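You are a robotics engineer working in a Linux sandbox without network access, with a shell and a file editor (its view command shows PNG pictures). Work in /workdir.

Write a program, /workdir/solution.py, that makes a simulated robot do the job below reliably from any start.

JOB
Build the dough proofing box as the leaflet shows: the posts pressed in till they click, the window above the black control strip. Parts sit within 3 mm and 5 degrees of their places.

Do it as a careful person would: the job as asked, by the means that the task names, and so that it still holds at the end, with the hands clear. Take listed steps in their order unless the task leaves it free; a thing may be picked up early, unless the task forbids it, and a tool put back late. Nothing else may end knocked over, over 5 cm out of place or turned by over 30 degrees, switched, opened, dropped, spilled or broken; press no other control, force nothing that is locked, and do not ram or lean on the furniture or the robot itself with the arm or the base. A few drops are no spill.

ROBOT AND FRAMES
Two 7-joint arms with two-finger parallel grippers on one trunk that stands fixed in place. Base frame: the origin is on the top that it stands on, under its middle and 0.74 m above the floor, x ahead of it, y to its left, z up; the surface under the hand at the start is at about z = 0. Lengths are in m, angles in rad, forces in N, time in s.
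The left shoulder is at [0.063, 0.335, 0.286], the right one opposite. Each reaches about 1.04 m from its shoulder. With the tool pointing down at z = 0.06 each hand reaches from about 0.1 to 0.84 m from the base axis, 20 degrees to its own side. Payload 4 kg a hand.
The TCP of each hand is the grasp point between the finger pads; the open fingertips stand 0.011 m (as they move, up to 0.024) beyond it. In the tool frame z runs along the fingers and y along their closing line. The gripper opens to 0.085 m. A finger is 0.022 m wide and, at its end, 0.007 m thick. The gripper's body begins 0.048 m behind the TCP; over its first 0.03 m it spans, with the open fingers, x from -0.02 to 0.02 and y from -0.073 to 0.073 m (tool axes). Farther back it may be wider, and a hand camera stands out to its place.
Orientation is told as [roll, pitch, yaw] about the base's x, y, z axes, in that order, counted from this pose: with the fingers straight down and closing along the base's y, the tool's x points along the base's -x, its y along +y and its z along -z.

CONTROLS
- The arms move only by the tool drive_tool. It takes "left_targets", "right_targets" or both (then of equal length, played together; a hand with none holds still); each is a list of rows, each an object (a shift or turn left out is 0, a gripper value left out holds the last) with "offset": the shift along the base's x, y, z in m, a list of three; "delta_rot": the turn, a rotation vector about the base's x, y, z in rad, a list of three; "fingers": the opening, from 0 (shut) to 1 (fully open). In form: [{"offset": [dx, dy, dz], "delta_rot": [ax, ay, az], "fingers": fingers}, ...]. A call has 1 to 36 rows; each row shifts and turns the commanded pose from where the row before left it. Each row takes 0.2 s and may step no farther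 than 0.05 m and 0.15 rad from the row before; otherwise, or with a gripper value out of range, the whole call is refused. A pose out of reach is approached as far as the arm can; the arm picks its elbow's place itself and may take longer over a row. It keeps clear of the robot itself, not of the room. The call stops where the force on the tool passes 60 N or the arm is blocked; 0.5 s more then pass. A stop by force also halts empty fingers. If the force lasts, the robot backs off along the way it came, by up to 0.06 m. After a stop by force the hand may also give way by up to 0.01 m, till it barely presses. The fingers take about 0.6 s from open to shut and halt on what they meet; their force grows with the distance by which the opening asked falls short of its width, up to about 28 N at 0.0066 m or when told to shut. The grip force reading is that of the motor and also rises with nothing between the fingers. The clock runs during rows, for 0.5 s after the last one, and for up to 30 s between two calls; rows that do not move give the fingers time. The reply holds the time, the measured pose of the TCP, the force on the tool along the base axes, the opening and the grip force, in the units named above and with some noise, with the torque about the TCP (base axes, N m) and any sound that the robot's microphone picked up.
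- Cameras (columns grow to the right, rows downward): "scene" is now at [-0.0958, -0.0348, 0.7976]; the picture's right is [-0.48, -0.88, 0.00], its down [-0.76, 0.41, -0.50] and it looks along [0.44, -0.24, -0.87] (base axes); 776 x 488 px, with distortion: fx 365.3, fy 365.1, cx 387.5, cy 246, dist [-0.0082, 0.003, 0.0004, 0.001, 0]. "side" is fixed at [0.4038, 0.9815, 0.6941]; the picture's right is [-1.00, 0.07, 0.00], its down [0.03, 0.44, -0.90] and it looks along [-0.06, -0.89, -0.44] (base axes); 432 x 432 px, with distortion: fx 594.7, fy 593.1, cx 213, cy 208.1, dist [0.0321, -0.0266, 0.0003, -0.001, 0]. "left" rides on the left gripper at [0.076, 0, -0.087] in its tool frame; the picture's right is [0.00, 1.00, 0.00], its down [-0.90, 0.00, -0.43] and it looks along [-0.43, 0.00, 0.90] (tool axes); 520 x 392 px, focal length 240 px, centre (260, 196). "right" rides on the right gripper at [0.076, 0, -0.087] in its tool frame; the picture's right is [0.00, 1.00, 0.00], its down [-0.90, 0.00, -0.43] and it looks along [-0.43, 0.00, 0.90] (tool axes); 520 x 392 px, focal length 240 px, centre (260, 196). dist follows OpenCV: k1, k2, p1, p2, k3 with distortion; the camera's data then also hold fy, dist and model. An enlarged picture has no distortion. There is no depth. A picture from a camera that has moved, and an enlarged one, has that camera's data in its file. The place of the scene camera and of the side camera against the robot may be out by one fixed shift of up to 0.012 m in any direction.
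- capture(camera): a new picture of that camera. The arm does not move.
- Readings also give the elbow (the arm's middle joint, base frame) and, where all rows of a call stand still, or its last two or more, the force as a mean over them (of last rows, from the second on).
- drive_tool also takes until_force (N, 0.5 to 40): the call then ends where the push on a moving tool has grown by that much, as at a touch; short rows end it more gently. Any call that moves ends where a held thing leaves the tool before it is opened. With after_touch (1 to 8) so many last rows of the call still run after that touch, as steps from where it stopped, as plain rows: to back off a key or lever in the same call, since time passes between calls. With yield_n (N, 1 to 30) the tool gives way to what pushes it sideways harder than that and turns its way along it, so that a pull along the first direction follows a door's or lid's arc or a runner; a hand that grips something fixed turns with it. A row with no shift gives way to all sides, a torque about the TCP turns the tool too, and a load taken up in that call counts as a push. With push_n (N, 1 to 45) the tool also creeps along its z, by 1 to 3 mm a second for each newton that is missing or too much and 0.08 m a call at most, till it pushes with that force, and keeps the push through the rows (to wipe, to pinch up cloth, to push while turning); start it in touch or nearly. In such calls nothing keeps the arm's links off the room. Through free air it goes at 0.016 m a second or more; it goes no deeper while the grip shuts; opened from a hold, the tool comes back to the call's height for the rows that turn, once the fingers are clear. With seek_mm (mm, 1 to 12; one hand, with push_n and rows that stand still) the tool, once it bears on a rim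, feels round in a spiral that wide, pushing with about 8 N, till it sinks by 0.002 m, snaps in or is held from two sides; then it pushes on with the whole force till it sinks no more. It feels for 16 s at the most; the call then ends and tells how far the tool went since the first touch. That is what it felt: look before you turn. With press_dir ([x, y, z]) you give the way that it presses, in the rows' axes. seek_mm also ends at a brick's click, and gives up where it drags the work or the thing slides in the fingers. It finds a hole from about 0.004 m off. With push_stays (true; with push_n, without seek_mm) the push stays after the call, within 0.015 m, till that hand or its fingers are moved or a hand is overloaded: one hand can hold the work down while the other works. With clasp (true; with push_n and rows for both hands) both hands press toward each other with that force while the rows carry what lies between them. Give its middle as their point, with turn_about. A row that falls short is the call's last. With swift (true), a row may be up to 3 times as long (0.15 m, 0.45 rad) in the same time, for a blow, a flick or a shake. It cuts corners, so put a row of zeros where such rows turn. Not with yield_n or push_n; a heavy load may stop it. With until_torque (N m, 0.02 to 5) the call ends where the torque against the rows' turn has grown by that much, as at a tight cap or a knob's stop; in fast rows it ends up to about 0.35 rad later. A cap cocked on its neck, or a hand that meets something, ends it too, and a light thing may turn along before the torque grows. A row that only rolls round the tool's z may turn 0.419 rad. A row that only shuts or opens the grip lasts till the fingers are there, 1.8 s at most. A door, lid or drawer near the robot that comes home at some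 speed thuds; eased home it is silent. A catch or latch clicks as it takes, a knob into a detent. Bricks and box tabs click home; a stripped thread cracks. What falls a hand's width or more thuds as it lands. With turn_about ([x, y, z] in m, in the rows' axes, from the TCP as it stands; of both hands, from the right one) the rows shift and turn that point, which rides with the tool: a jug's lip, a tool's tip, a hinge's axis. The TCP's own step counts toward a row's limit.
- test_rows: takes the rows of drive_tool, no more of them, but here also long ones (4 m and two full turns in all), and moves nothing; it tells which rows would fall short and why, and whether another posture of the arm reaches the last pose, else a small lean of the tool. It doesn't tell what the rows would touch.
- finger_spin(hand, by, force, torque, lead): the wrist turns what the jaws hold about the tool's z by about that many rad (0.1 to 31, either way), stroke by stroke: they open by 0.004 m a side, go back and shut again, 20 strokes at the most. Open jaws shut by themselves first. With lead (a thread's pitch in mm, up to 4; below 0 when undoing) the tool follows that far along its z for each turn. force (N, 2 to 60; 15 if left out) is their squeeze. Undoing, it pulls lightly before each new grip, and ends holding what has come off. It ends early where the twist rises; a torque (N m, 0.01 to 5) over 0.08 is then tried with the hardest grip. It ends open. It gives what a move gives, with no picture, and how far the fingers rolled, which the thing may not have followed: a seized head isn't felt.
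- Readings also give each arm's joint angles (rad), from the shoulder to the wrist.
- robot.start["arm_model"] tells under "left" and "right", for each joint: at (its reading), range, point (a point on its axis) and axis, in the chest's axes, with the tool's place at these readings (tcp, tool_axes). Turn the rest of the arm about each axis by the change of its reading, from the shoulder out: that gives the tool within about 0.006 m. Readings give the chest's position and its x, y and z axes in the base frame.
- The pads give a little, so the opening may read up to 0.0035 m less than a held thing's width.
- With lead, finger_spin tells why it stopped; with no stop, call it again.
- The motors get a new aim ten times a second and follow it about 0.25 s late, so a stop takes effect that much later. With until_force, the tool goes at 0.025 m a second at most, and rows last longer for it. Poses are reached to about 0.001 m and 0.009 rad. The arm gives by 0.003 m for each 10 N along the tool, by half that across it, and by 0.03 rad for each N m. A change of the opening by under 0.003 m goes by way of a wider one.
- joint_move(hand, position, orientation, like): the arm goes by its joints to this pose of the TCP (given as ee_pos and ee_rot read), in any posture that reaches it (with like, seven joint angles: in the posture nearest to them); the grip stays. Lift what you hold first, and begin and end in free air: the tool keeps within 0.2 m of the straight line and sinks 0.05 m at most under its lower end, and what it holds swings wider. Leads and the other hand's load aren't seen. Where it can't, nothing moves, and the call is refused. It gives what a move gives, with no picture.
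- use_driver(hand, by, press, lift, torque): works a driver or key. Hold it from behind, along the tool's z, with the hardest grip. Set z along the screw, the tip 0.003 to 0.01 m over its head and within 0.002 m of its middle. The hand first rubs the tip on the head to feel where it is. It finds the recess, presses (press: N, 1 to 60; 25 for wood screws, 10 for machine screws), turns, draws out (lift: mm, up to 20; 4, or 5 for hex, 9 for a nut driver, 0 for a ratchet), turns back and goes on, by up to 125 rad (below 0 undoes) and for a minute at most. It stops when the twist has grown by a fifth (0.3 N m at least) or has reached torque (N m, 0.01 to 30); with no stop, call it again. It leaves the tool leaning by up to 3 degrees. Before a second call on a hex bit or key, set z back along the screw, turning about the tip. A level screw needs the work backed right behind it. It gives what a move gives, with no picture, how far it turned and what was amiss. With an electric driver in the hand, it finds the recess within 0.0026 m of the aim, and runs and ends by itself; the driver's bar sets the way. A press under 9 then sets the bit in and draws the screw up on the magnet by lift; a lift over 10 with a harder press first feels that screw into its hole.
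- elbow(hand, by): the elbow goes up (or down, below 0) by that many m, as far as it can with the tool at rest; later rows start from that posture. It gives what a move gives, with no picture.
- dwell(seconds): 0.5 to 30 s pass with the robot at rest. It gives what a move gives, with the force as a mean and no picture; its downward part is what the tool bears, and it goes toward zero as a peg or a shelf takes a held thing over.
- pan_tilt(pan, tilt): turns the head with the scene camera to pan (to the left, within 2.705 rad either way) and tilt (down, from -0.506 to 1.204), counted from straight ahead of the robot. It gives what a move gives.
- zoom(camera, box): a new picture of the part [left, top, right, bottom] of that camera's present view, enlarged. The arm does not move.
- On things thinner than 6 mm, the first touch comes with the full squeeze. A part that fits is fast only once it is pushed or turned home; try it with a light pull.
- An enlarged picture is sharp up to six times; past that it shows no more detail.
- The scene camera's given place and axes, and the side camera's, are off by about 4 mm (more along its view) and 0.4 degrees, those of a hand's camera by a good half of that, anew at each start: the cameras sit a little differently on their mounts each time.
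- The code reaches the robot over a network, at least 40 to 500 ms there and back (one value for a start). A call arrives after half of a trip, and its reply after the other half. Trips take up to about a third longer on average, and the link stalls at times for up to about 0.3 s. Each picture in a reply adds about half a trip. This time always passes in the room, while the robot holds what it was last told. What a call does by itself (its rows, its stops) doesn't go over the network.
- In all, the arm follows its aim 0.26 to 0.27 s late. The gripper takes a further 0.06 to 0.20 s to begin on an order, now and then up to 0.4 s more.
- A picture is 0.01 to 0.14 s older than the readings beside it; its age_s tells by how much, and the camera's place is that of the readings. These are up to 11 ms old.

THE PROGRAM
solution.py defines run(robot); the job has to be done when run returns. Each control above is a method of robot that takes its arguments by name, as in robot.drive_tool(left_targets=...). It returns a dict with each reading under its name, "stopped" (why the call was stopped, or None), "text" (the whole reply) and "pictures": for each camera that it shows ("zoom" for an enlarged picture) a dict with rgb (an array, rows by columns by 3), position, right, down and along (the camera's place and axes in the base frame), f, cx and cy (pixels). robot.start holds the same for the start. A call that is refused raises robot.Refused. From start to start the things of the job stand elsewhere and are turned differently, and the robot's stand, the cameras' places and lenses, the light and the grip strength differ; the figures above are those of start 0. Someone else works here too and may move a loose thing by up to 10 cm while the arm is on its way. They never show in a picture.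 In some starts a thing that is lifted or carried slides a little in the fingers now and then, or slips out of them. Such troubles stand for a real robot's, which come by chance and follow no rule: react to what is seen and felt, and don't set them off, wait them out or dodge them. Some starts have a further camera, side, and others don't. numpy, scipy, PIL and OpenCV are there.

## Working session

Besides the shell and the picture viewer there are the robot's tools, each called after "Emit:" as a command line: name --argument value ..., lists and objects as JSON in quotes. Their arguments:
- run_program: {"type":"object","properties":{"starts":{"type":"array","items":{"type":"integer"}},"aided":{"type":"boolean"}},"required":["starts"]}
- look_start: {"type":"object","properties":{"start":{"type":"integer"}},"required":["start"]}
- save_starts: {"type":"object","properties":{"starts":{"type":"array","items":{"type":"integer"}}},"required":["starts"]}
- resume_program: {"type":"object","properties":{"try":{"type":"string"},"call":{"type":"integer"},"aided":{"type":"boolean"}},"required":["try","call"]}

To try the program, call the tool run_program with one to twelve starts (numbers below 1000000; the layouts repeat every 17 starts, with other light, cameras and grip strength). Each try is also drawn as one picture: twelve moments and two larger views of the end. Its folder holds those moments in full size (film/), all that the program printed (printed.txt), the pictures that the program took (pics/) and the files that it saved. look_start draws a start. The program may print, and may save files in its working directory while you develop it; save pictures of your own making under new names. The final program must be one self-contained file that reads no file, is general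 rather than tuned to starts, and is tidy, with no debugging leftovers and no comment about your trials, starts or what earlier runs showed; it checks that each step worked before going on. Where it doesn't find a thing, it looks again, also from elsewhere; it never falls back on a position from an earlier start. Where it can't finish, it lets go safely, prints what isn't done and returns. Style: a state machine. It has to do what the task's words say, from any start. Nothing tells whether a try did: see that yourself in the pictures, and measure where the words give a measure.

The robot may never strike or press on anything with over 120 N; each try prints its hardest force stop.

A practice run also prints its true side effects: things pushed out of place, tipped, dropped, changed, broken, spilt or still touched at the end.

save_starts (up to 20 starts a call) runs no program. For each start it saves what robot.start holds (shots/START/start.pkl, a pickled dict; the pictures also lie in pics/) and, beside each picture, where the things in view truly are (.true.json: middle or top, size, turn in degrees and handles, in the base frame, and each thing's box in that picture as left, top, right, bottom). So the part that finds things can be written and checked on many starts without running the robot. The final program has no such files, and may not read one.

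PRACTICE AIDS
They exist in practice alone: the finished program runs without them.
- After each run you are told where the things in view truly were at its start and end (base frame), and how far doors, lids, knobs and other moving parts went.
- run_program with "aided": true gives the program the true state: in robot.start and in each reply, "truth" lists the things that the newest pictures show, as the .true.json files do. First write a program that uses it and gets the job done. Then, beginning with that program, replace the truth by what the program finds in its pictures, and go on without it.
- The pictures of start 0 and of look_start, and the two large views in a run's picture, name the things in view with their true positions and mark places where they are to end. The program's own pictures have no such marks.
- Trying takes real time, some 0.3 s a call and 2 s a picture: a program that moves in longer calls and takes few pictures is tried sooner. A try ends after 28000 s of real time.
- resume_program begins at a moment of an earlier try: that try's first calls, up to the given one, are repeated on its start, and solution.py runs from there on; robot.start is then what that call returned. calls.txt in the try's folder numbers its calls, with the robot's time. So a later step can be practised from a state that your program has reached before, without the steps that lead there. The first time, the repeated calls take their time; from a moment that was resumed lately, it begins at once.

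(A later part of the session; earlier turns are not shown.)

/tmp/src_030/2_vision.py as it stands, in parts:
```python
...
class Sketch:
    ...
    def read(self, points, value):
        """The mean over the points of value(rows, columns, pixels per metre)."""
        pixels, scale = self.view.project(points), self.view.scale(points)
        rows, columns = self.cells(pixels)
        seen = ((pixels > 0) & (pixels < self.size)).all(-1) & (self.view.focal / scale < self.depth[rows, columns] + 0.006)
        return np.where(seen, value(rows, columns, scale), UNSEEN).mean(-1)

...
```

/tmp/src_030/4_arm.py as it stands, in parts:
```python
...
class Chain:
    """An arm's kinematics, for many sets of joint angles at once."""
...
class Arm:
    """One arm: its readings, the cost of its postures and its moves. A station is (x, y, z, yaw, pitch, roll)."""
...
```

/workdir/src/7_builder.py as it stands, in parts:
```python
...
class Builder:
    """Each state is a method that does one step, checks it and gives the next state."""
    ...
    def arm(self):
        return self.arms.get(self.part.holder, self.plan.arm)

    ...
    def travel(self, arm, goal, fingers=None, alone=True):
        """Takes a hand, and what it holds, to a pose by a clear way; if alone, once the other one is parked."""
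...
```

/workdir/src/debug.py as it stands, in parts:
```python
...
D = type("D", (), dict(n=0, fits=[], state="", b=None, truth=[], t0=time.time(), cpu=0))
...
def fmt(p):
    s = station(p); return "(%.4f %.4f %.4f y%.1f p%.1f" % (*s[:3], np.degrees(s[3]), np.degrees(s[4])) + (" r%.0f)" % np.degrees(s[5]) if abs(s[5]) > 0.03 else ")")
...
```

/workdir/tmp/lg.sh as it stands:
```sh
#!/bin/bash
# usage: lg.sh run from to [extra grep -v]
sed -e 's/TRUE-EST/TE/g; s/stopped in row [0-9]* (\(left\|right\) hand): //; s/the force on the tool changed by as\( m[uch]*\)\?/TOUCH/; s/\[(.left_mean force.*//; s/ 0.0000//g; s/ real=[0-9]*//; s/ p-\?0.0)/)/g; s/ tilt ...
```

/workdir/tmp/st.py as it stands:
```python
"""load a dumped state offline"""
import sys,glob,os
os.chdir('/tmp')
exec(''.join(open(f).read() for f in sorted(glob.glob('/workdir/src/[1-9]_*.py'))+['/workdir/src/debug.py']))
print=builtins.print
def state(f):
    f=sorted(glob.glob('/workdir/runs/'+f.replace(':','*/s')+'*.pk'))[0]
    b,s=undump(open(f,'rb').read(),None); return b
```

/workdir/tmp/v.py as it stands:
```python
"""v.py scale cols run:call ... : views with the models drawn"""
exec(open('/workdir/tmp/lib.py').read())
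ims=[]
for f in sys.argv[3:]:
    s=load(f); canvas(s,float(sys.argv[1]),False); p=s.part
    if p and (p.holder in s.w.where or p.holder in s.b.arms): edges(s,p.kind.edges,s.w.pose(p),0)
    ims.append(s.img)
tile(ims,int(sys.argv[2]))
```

View /workdir/tmp/a.png

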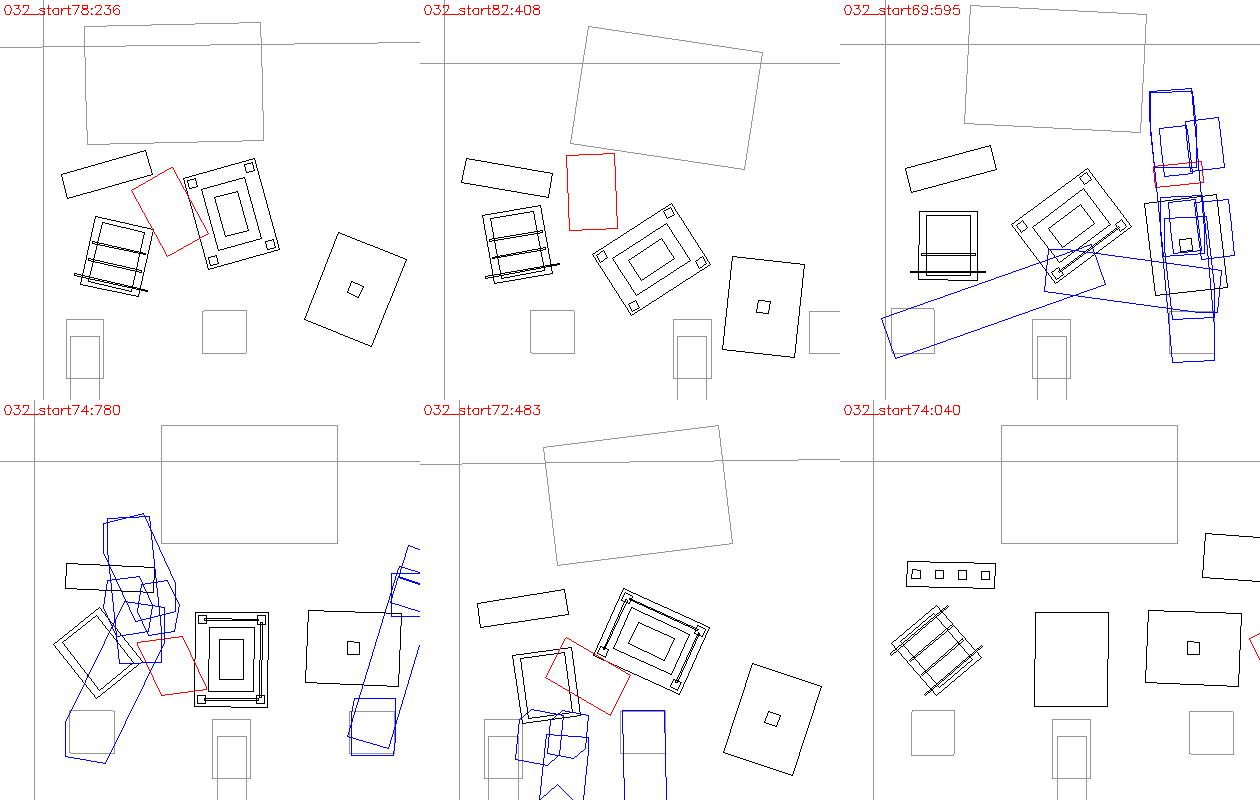

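```bash
cd /workdir; bash tmp/lg.sh 032_start69 567 595 "measure\|find" | cut -c1-190 | tail -22; grep -B6 -A3 "no clear way" runs/032_start74/log.txt | head -12 | cut -c1-170;  grep -h "spot" runs/032_start83/log.txt | sed -n 3,4p | cut -c1-330; python3 tmp/v.py 1 2 032_start83:347 032_start83:351 032_start83:354 032_start83:357
```

```text
 #579 r (0.5648 -0.2852 0.0238 y-83.4) F [-1.0, 0.5, 1.7] T [0.02, 0.0, 0.01] op 0.0 TOUCH 
 #581 r (0.5469 -0.2884 0.0250 y-83.9) F [0.8, 0.0, 0.0] T [-0.04, 0.02, 0.0] op 0.0 TOUCH 
#581 t=1243 TIP_UP side panel 1
 #582 r (0.5443 -0.2878 0.0352 y-83.4 p0.2) F [3.9, 0.3, -0.2] T [-0.01, -0.06, 0.01] op 0.0 [('right_still pressing with', 4)]
 #583 r (0.5399 -0.2889 0.0574 y-83.5 p-0.1) F [3.6, 1.1, 0.3] T [-0.03, -0.06, -0.01] op 0.0 [('right_still pressing with', 4)]
 #584 r (0.5308 -0.2897 0.0816 y-83.5 p-0.1) F [4.2, 0.9, 1.1] T [0.03, -0.07, -0.05] op 0.0 [('right_still pressing with', 4)]
 #585 r (0.5190 -0.2911 0.1033 y-83.4 p0.1 r-5) F [3.5, 0.1, 2.3] T [-0.02, -0.05, 0.02] op 0.0 [('right_still pressing with', 4)]
 #586 r (0.5034 -0.2926 0.1214 y-83.5 p0.1 r-12) F [2.6, -0.2, 3.6] T [-0.06, -0.04, 0.08] op 0.0 [('right_still pressing with', 4)]
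 #587 r (0.4906 -0.2939 0.1319 y-83.6 p-0.0 r-17) F [2.8, -1.0, 3.0] T [-0.1, -0.02, 0.0] op 0.0 [('right_still pressing with', 4)]
 #588 r (0.4763 -0.2956 0.1400 y-83.3 p-0.1 r-26) F [1.2, 0.4, 3.5] T [0.0, 0.03, -0.03] op 0.0 [('right_still pressing with', 4)]
 #589 r (0.4592 -0.2973 0.1428 y-83.3 p-0.0 r-41) F [1.6, 0.5, 4.7] T [0.06, 0.11, 0.0] op 0.0 [('right_still pressing with', 4)]
#589 t=1262 CATCH side panel 1
 #590 r (0.4584 -0.2976 0.1409 y-83.2 p0.1 r-41) F [0.2, 0.2, 0.5] T [0.02, 0.0, 0.02] op 0.0361 
 #593 r (0.4557 -0.2986 0.1139 y-83.5 p0.1 r-21) F [1.8, 0.1, 0.1] T [0.05, -0.24, 0.0] op 0.0037 
 #594 l (0.3830 -0.3083 0.0326 y-83.6 p0.2 r46) F [0.1, -0.7, 0.1] T [0.01, 0.01, -0.03] op 0.0002 [('left hand out of reach, approached as far as the arm can', 'row 3 (r
#594 t=1273 LIFT side panel 1
#595 t=1275 CARRY side panel 1
 plan Meeting left cost 4.90 reach(0.0000 0.1060 y180.0) grip(0.0000 0.1060 y180.0) giver_pose(0.5919 -0.0353 0.3185 y-62.3 p26.8 r64) 
#595 t=1275 HAND_OVER side panel 1
Trouble: the left arm has no clear way
#595 t=1275 RECOVER side panel 1
Trouble: the left arm has no clear way
    #38 find base 0.025 0.95 (0.2332 -0.0008 0.0000 y179.7 p0.0) TRUE-EST(0.2 -0.8 0.5 y0.3 tilt0)
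    #38 measure base 1.00/172 w1.00 [ 0.2 -0.4  1.  -0.1]  TRUE-EST(-0.0 -0.4 -0.5 y0.3 tilt0)
    mount right base True 1.00/753 [-0.34 -0.67  0.31  0.35  3.87  2.76]  TRUE-EST(0.3 0.8 0.5 y0.4 tilt0)
#38 t=77 real=133 CHOOSE pan
    plan Fetch left cost 3.96 reach(0.0000 0.0000 0.0256 y0.0 p-25.8) grip(0.0000 0.0000 0.0256 y0.0 p-25.8) 
#38 t=77 real=133 APPROACH pan
Trouble: the left arm has no clear way
#40 t=86 real=147 RECOVER pan
    #43 measure base 1.00/174 w1.00 [ 1.6 -0.1 -0.4 -0.4]  TRUE-EST(-1.2 0.8 0.9 y0.4 tilt0)
    #43 find base 0.025 0.89 (0.2324 -0.0002 0.0000 y179.6 p0.0) TRUE-EST(-0.6 -0.2 0.5 y0.4 tilt0)
--
      #543 r (0.0660 0.1864 0.1406 y-82.9 p-0.2 r-42) F [-0.1, 0.2, -0.9] T [0.01, -0.02, 0.0] op 0.0361  [('left_mean force', [-0.25, -0.12, 0.39]), ('right_mean force',
    #360 spot (0.5329 -0.1611 0.0598 y93.5 p-1.4 r-12) TRUE-EST(156.2 195.8 68.0 y14.5 tilt0) (0.5308 -0.1041 0.0569 y-89.3 p-3.7 r-168) TRUE-EST(-96.8 195.7 -77.5 y17.3 tilt0) (0.5345 -0.1846 0.0568 y83.8 p13.0 r167) TRUE-EST(174.6 -195.6 -82.1 y24.2 tilt0)
    #420 spot (0.5680 -0.0288 0.0604 y-57.0 p-78.2 r-45) TRUE-EST(-98.2 -231.1 22.5 y-15.0 tilt0) (0.5662 -0.2451 0.0585 y-88.7 p-7.0 r-19) TRUE-EST(-230.8 -245.2 -20.0 y16.7 tilt0) (0.5487 -0.1684 0.0618 y118.8 p39.3 r-170) TRUE-EST(160.2 -224.9 -12.5 y-10.8 tilt0)
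```

View /workdir/tmp/a.png

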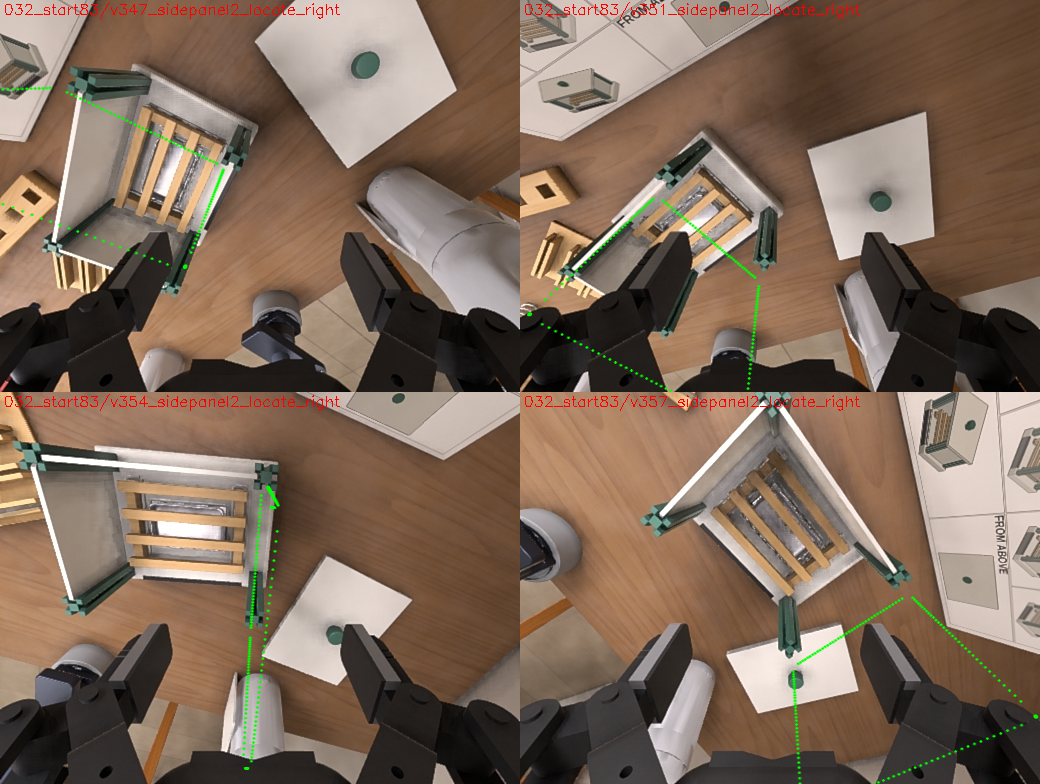

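```bash
cd /workdir; grep -h "#594 l" runs/032_start69/log.txt | cut -c100-420; cat > /tmp/t3.py <<'E'
exec(open('/workdir/tmp/st.py').read())
of=Chain.follow; oc=Arm.clearance
for f in ['032_start74:780','032_start72:483','032_start74:040','032_start69:595','032_start74:548']:
    b=state(f); arm,goal=b.aim; print(f,arm.side,fmt(arm.pose),'->',fmt(goal),b.planner.parked)
    def fo(self,a,p,**k):
        r=of(self,a,p,**k)
        if p.shape[1]==28: D.miss=r[2]; D.rooms=[]
        return r
    def cl(self,paths,joints,boxes,*a):
        r=oc(self,paths,joints,boxes,*a)
        if paths.shape[1] in(28,21):
            ok=D.miss<0.01; print('   ok',ok.sum(),'of',len(ok),'minmiss %.3f'%D.miss.min(),'room',np.round(r[ok].max(),3) if ok.any() else None,[(i,round(v,3)) for i,v in enumerate([oc(self,paths[ok],joints[ok],[x],*a).max() for x in boxes]) if v<0] if ok.any() else '')
        return r
    Chain.follow=fo; Arm.clearance=cl; Arm.drive=lambda *a,**k:None; Arm.relax=lambda *a:None; Builder.check_hold=lambda s:None
    try: b.travel(arm,goal,alone=False)
    except Trouble as t: print('  ',t)
E
python3 /tmp/t3.py; sed -n '/^class View/,/^def match/p' src/2_vision.py | head -90; sed -n '/^def trace/,/^class Sketch/p' src/2_vision.py
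```

```text
0002  [('left hand out of reach, approached as far as the arm can', 'row 3 (row 3: the arm would meet the other arm; short by 0.012 m and 0.0 rad)')]
032_start74:780 left (0.2869 0.1436 0.1790 y90.7 p20.2 r45) -> (0.3216 0.1151 0.0375 y90.8 p19.9 r45) {'right'}
   ok 6 of 14 minmiss 0.000 room 0.045 []
   ok 6 of 14 minmiss 0.000 room 0.096 []
   ok 23 of 70 minmiss 0.000 room 0.045 []
   ok 23 of 70 minmiss 0.000 room 0.06 []
   the left arm didn't arrive (None)
032_start72:483 right (0.1491 -0.1638 0.0774 y68.0 p-20.1 r-69) -> (0.1246 -0.1943 0.0383 y67.8 p-19.7 r-68) {'left'}
   ok 7 of 14 minmiss 0.000 room 0.027 []
   ok 7 of 14 minmiss 0.000 room 0.004 []
   ok 35 of 70 minmiss 0.000 room 0.027 []
   ok 35 of 70 minmiss 0.000 room -0.01 []
   the right arm didn't arrive (None)
032_start74:040 left (0.1516 0.6563 0.3604 y74.3 p0.1) -> (0.2785 -0.4790 0.1456 y-65.4 p-25.8) {'right'}
   ok 2 of 14 minmiss 0.002 room -0.056 [(0, np.float64(-0.056)), (4, np.float64(-0.017)), (11, np.float64(-0.037)), (12, np.float64(-0.032)), (13, np.float64(-0.003))]
   ok 2 of 14 minmiss 0.002 room -0.056 [(0, np.float64(-0.056)), (4, np.float64(-0.017)), (11, np.float64(-0.037)), (12, np.float64(-0.032)), (13, np.float64(-0.003))]
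   ok 8 of 70 minmiss 0.001 room -0.029 [(11, np.float64(-0.028)), (12, np.float64(-0.02))]
   ok 8 of 70 minmiss 0.001 room -0.029 [(11, np.float64(-0.028)), (12, np.float64(-0.02))]
   the left arm has no clear way
032_start69:595 right (0.4560 -0.2988 0.1482 y-83.5 p0.1 r-21) -> (0.5672 -0.2853 0.0245 y-83.5 p-0.0) set()
   ok 7 of 14 minmiss 0.000 room 0.033 []
   ok 7 of 14 minmiss 0.000 room 0.1 []
   the right arm didn't arrive (None)
032_start74:548 right (0.0622 0.1850 0.1479 y-82.9 p0.2 r-21) -> (0.1732 0.2004 0.0245 y-83.0 p-0.0) set()
   ok 12 of 14 minmiss 0.000 room 0.04 []
   ok 12 of 14 minmiss 0.000 room 0.015 []
   ok 47 of 70 minmiss 0.000 room 0.04 []
   ok 47 of 70 minmiss 0.000 room 0.03 []
   the right arm didn't arrive (None)
class View:
    """A picture, its camera, and a mask of the places in it that are hidden."""

    def __init__(self, shot, mount):
        self.rgb = np.asarray(shot["rgb"], np.float32)
        self.focal = float(shot["f"])
        self.centre = np.array([shot["cx"], shot["cy"]], float)
        if shot.get("dist") is not None:
            ideal = np.array([[self.focal, 0, shot["cx"]], [0, self.focal, shot["cy"]], [0, 0, 1]])
            lens = ideal.copy()
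            lens[1, 1] = shot["fy"]
            self.rgb = cv2.undistort(self.rgb, lens, np.array(shot["dist"], float), None, ideal)
        axes = np.array([shot["right"], shot["down"], shot["along"]], float).T
        self.nominal = rigid(shot["position"], Rotation.from_matrix(axes).as_rotvec())
        self.hidden = np.zeros(self.rgb.shape[:2], np.uint8)
        self.calibrated = bool(mount.any())
        self.remount(mount)

    def remount(self, mount):
        """Corrects the camera's pose by a shift and a turn in its own axes."""
        pose = self.nominal @ rigid(mount[:3], mount[3:])
        self.eye, self.to_camera = pose[:3, 3], inverse(pose)

    def project(self, points):
        local = apply(self.to_camera, points)
        return local[..., :2] / np.maximum(local[..., 2:], 1e-3) * self.focal + self.centre

    def rays(self, pixels):
        """The directions from the eye through the pixels, each one metre deep."""
        local = np.concatenate([(pixels - self.centre) / self.focal, np.ones((*pixels.shape[:-1], 1))], -1)
        return local @ self.to_camera[:3, :3]

    def scale(self, points):
        """Pixels per metre at the points."""
        return self.focal / np.maximum(apply(self.to_camera, points)[..., 2], 1e-3)

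    def hide(self, boxes):
        for box in boxes:
            points = np.maximum(shell(box, 0.02), (-np.inf, -np.inf, 0))
            points = points[apply(self.to_camera, points)[:, 2] > 0.005]
            if len(points) > 2:
                pixels = np.clip(self.project(points), -30000, 30000).astype(np.int32)
                cv2.fillConvexPoly(self.hidden, cv2.convexHull(pixels), 1)
        return self

    def without(self, boxes):
        """A copy in which the boxes are hidden too."""
        other = View.__new__(View)
        other.__dict__.update(self.__dict__, hidden=self.hidden.copy())
        return other.hide(boxes)

    def layer(self, tint, blur):
        """The log-colour picture in one tint, not a number where hidden."""
        image = np.log(self.rgb + 8) @ np.array(tint, np.float32)
        image = cv2.GaussianBlur(image, (0, 0), max(blur, 0.5))
        image[self.hidden > 0] = np.nan
        return image


def sample(image, pixels):
    """The image at the pixels, not a number outside it."""
    flat = (pixels.reshape(-1, 2) - 0.5).astype(np.float32)
    rows = np.concatenate([flat, np.zeros((-len(flat) % 1024, 2), np.float32)]).reshape(-1, 1024, 2)
    values = cv2.remap(image, np.clip(rows, -9, 9999), None, cv2.INTER_LINEAR, borderValue=(np.nan,) * 3)
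    return values.reshape(-1, *image.shape[2:])[:len(flat)].reshape(pixels.shape[:-1] + image.shape[2:])


def match(view, cues, layers, places, unseen, stride=1):
def trace(view, model, pose, reach, screens):
    """Finds a thing's edges within reach of where its pose puts them.

    Gives the edge points in the thing's frame, the pixels found for them, the edges' normals
    in the picture, and the thing's axis that each edge point runs along: of those found, and of all in view.
    """
    eye = apply(inverse(pose), view.eye)
    edges = Edges(*map(np.concatenate, zip(*model(eye))))
    side = unit(np.cross(edges.along, edges.point - eye))
    side *= np.sign((side * edges.outward).sum(1, keepdims=True))
    local = edges.point + edges.radius * side
    points = apply(pose, local)
    pixels = view.project(points)
    along = unit(view.project(apply(pose, local + 1e-4 * edges.along)) - pixels)
    normal = along[:, ::-1] * [1, -1]
    normal *= np.sign((normal * (view.project(apply(pose, local + 1e-4 * side)) - pixels)).sum(1, keepdims=True))

    span = np.clip(reach * view.scale(points), 2, 40)[:, None]
    offsets = np.arange(-np.ceil(span.max()) - 2, np.ceil(span.max()) + 2.1, 0.5)
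    probes = (pixels[:, None, None] + offsets[:, None] * normal[:, None, None]
              + spread(2.5, 5)[:, None, None] * along[:, None, None])
    profile = sample(np.where(view.hidden[..., None] > 0, np.float32(np.nan), view.rgb), probes).mean(1)
    change, offsets = profile[:, :-4] - profile[:, 4:], offsets[2:-2]
    level = (profile[:, :-4] + profile[:, 4:]).mean(-1) / 2 + 40
    strength = np.where(edges.tint.any(1, keepdims=True), (change * edges.tint[:, None]).sum(-1),
                        np.linalg.norm(change, axis=-1) / 1.7)
    visible = ~np.isnan(strength[:, np.abs(offsets) <= 2]).any(1) & (first_hit(view.eye, points - view.eye, screens) > 1)
    strength, level = np.nan_to_num(strength), np.nan_to_num(level, nan=1)
    peaks = (strength >= np.roll(strength, 1, 1)) & (strength >= np.roll(strength, -1, 1)) & (np.abs(offsets) <= span)
    merit = np.where(peaks, np.minimum(strength / level, 0.4), 0) * (1 - 0.6 * (offsets / span) ** 2)
    best = merit.argmax(1)
    rows = np.arange(len(best))
    weight = np.maximum(strength - 0.5 * strength[rows, best, None], 0) * (np.abs(offsets - offsets[best, None]) <= 2)
    found = pixels + normal * ((weight @ offsets) / np.maximum(weight.sum(1), 1e-6))[:, None]
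    good = visible & (merit[rows, best] > 0.035)
    ways = np.abs(edges.along).argmax(1)
    return local[good], found[good], normal[good], ways[good], ways[visible]


Fit = namedtuple("Fit", "pose values support weakest count seen")
POINTS_ALIKE = 6    # neighbouring edge points share their errors, so about this many count as one


def fit(views, model, pose_of, prior, reaches, screens=()):
    """Adjusts the values that pose_of(values, view) turns into a pose till the model's edges lie on the pictures'.

    prior tells how far each value is expected to be from zero. Of the edge points that
    were seen, count were met; support is their share, weakest the least share along any one axis.
    """
    prior = np.array(prior, float)
    values = np.zeros(len(prior))
    for reach in reaches:
        traces = [trace(view, model, pose_of(values, view), reach, screens) for view in views]
        scales = [view.scale(apply(pose_of(values, view), local)) for view, (local, *_) in zip(views, traces)]

        def misses(trial):
            return np.concatenate([((view.project(apply(pose_of(trial, view), local)) - found) * normal).sum(1) / scale
                                   for view, (local, found, normal, *_), scale in zip(views, traces, scales)])

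        def cost(trial):
            error = misses(trial) / (reach / 4)
            return np.concatenate([np.sign(error) * np.sqrt(np.log1p(error ** 2) / POINTS_ALIKE), trial / prior])

        values = least_squares(cost, values, x_scale=prior, max_nfev=20).x
    traced, visible = (np.concatenate(ways) for ways in list(zip(*traces))[3:])
    met, seen = (np.bincount(ways, minlength=3) for ways in (traced[np.abs(misses(values)) < reaches[-1] / 2], visible))
    return Fit(pose_of(values, views[0]), values, met.sum() / max(1, seen.sum()), np.min((met + 1) / (seen + 1)), met.sum(), seen.sum())


# What a thing in any pose is found by: its straight edges, and points inside its outline
# that exceed the table by `contrast` in `tint`.
Shape = namedtuple("Shape", "wires inside tint contrast")
SLANTS = 12
UNSEEN = 0.3    # what a point that can't be seen counts for


def slant(lines):
    along = lines[..., 1, :] - lines[..., 0, :]
    return np.arctan2(along[..., 1], along[..., 0]) * SLANTS / np.pi


def dotted(lines, count):
    """Evenly spaced points on each line."""
    shares = (np.arange(count)[:, None] + 0.5) / count
    return lines[..., :1, :] * (1 - shares) + lines[..., 1:, :] * shares


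class Sketch:
```

```bash
cd /workdir; sed -i "s/for f in \[.*\]:/for f in ['032_start74:780_rec','032_start74:784_rec','032_start72:483_rec','032_start69:595_rec','032_start74:548_rec','032_start68:449_rec']:/; s/round(v,3))/round(float(v),3))/" /tmp/t3.py; python3 /tmp/t3.py; grep -h "no clear way" -B3 runs/032_start83/log.txt | head -8 | cut -c1-200
```

```text
032_start74:780_rec left (0.2869 0.1436 0.1790 y90.7 p20.2 r45) -> (0.5766 -0.0933 0.3273 y55.2 p32.3 r-67) {'right'}
   ok 7 of 14 minmiss 0.000 room 0.05 []
   ok 7 of 14 minmiss 0.000 room -0.033 [(0, -0.033), (4, -0.029)]
   ok 35 of 70 minmiss 0.000 room 0.05 []
   ok 35 of 70 minmiss 0.000 room -0.033 [(0, -0.033)]
   the left arm has no clear way
032_start74:784_rec left (0.1513 0.6572 0.3605 y74.6 p-0.2) -> (0.5766 0.0267 0.3273 y55.2 p32.3 r-67) {'right'}
   ok 7 of 14 minmiss 0.000 room 0.05 []
   ok 7 of 14 minmiss 0.000 room -0.053 [(0, -0.053), (28, -0.004)]
   ok 35 of 70 minmiss 0.000 room 0.05 []
   ok 35 of 70 minmiss 0.000 room -0.033 [(0, -0.033), (28, -0.004)]
   the left arm has no clear way
032_start72:483_rec right (0.1491 -0.1638 0.0774 y68.0 p-20.1 r-69) -> (0.2068 -0.3370 0.3027 y-114.5 p-20.3) {'left'}
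   ok 7 of 14 minmiss 0.000 room -0.057 [(3, -0.057)]
   ok 7 of 14 minmiss 0.000 room -0.057 [(3, -0.057), (6, -0.004)]
   ok 35 of 70 minmiss 0.000 room -0.027 []
   ok 35 of 70 minmiss 0.000 room -0.038 []
   the right arm has no clear way
032_start69:595_rec left (0.3830 -0.3083 0.0324 y-83.6 p0.2 r46) -> (0.1508 0.6575 0.3600 y74.5 p-0.0) set()
   ok 6 of 14 minmiss 0.000 room -0.106 [(7, -0.009), (8, -0.106), (10, -0.022), (13, -0.005)]
   ok 6 of 14 minmiss 0.000 room -0.083 [(8, -0.083), (10, -0.022)]
   ok 22 of 70 minmiss 0.000 room -0.106 [(7, -0.009), (8, -0.106), (13, -0.0)]
   ok 22 of 70 minmiss 0.000 room -0.083 [(8, -0.083)]
   the left arm has no clear way
032_start74:548_rec left (-0.0255 0.1768 0.0682 y97.0 p-0.0 r-46) -> (0.1509 0.6576 0.3600 y74.5 p-0.0) set()
   ok 7 of 14 minmiss 0.000 room -0.084 [(9, -0.081), (10, -0.069)]
   ok 7 of 14 minmiss 0.000 room -0.084 [(9, -0.081), (10, -0.069)]
   ok 20 of 70 minmiss 0.000 room -0.038 [(10, -0.019)]
   ok 20 of 70 minmiss 0.000 room -0.038 [(10, -0.019)]
   the left arm has no clear way
032_start68:449_rec right (0.1504 -0.6564 0.3583 y-74.3 p0.2) -> (0.5950 0.0750 0.1605 y-0.0 p-0.0) {'left'}
   ok 4 of 14 minmiss 0.000 room -0.012 [(0, -0.012)]
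   ok 4 of 14 minmiss 0.000 room -0.077 [(0, -0.012), (4, -0.077)]
   ok 16 of 70 minmiss 0.000 room 0.035 []
   ok 16 of 70 minmiss 0.000 room -0.052 [(4, -0.052)]
   the right arm has no clear way
      #1963 r (0.1426 0.1667 0.0508 y-80.8 p0.3) F [0.3, -0.7, 0.4] T [0.03, -0.01, -0.02] op 0.0  [('right_still pressing with', 4)]
#1963 t=3679 real=5299 LET_LIE window
#1965 t=3684 real=5306 LOCATE window
Trouble: the left arm has no clear way
#1967 t=3694 real=5321 RECOVER window
Trouble: the left arm has no clear way
#1967 t=3694 real=5322 RECOVER window
Trouble: the left arm has no clear way
```

```bash
cd /workdir; sed -n '/^class Sketch/,/^def hunches/p' src/2_vision.py | grep -v '^\s*$' | head -75
```

```text
class Sketch:
    """The straight strokes in a view that aren't edges of the known boxes, and its colour."""
    def __init__(self, view, known, shape):
        self.view, self.size = view, np.array(view.hidden.shape[::-1])
        detector = cv2.createLineSegmentDetector(cv2.LSD_REFINE_STD, 0.8, 0.6, 1.0)
        strokes = [np.zeros((0, 2, 2))]
        for tint, gain in ((LIGHT, 70), (COOL, 120), (GREEN, 120)):
            image = np.log(view.rgb + 8) @ np.array(tint, np.float32)
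            lines = detector.detect(np.uint8(np.clip(128 + gain * (image - (image.max() + image.min()) / 2), 0, 255)))[0]
            strokes += [] if lines is None else [lines.reshape(-1, 2, 2) + 0.5]
        strokes = np.concatenate(strokes)
        wires = np.concatenate([wire_frame(box) for box in known])
        wires = wires[(apply(view.to_camera, wires)[..., 2] > 0.03).all(1)]
        apart = self.distances(view.project(wires))[(self.bins(strokes), *self.cells(dotted(strokes, 5)))]
        strokes = strokes[(apart.mean(1) > 2.5) & (sample(np.float32(view.hidden), strokes.mean(1)) == 0)]
        self.strokes = strokes[lengths(strokes) > 18]
        self.apart = self.distances(strokes[lengths(strokes) > 7])
        pixels = grid(np.arange(self.size[1]), np.arange(self.size[0]))[:, ::-1] + 0.5
        self.depth = np.where(view.hidden, 0, first_hit(view.eye, view.rays(pixels), known).reshape(view.hidden.shape))
        colour = view.layer(shape.tint, 1)
        self.colour = np.clip(3 * (colour - np.nanpercentile(colour, 20)) / shape.contrast - 2, 0, 1)
    def distances(self, lines):
        """For each slant, how far each pixel is from a line of that slant."""
        canvas = np.ones((SLANTS, *self.view.hidden.shape), np.uint8)
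        for line, angle in zip(np.int32(lines), slant(lines)):
            for index in (np.floor(angle), np.ceil(angle)):
                cv2.line(canvas[int(index) % SLANTS], *line, 0)
        return np.minimum([cv2.distanceTransform(layer, cv2.DIST_L2, 3) for layer in canvas], 999)
    @staticmethod
    def bins(lines):
        return np.int32(np.round(slant(lines)))[..., None] % SLANTS
    def cells(self, pixels):
        return np.moveaxis(np.int32(np.clip(pixels, 0, self.size - 1)), -1, 0)[::-1]
    def read(self, points, value):
        """The mean over the points of value(rows, columns, pixels per metre)."""
        pixels, scale = self.view.project(points), self.view.scale(points)
        rows, columns = self.cells(pixels)
        seen = ((pixels > 0) & (pixels < self.size)).all(-1) & (self.view.focal / scale < self.depth[rows, columns] + 0.006)
        return np.where(seen, value(rows, columns, scale), UNSEEN).mean(-1)
    def on_strokes(self, wires, slack, count):
        """From 0 to 1, how well strokes follow that many points on each wire, within the slack."""
        bins = self.bins(self.view.project(wires))
        return self.read(dotted(wires, count), lambda rows, columns, scale:
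                         np.maximum(1 - (self.apart[bins, rows, columns] / (1.5 + slack * scale)) ** 2, 0))
    def in_colour(self, points):
        return self.read(points, lambda rows, columns, _: self.colour[rows, columns])
def space_lines(sketches, most=60):
    """The edges over the table that the sketches agree on best."""
    lines = []
    for first, second in itertools.combinations(sketches, 2):
        rays, others = first.view.rays(first.strokes), second.view.rays(second.strokes)
        normals = unit(np.cross(others[:, 0], others[:, 1]))
        slope = np.einsum("sek,tk->ste", rays, normals)
        depth = (normals @ (second.view.eye - first.view.eye))[:, None] / np.where(np.abs(slope) < 0.05, np.inf, slope)
        ends = first.view.eye + rays[:, None] * depth[..., None]
        stroke, other = np.nonzero(((ends[..., 2] > -0.005) & (ends[..., 2] < 0.24) & (depth > 0.05)).all(-1))
        ends, target = ends[stroke, other], second.strokes[other]
        along = target[:, 1] - target[:, 0]
        share = np.einsum("sek,sk->se", second.view.project(ends) - target[:, :1], along) / lengths(target)[:, None] ** 2
        lines.append(ends[np.ptp(np.clip(share, 0, 1), axis=1) > 0.4 * np.maximum(np.ptp(share, axis=1), 1)])
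    lines = np.concatenate(lines)
    lines = lines[(lengths(lines) > 0.03) & (lengths(lines) < 0.24)]
    merit = np.mean([sketch.on_strokes(lines, 0, 8) for sketch in sketches], 0) + np.minimum(lengths(lines), 0.1)
    return distinct(lines, merit, lines.mean(1), 0.008, most)
def hunches(sketches, shape):
```

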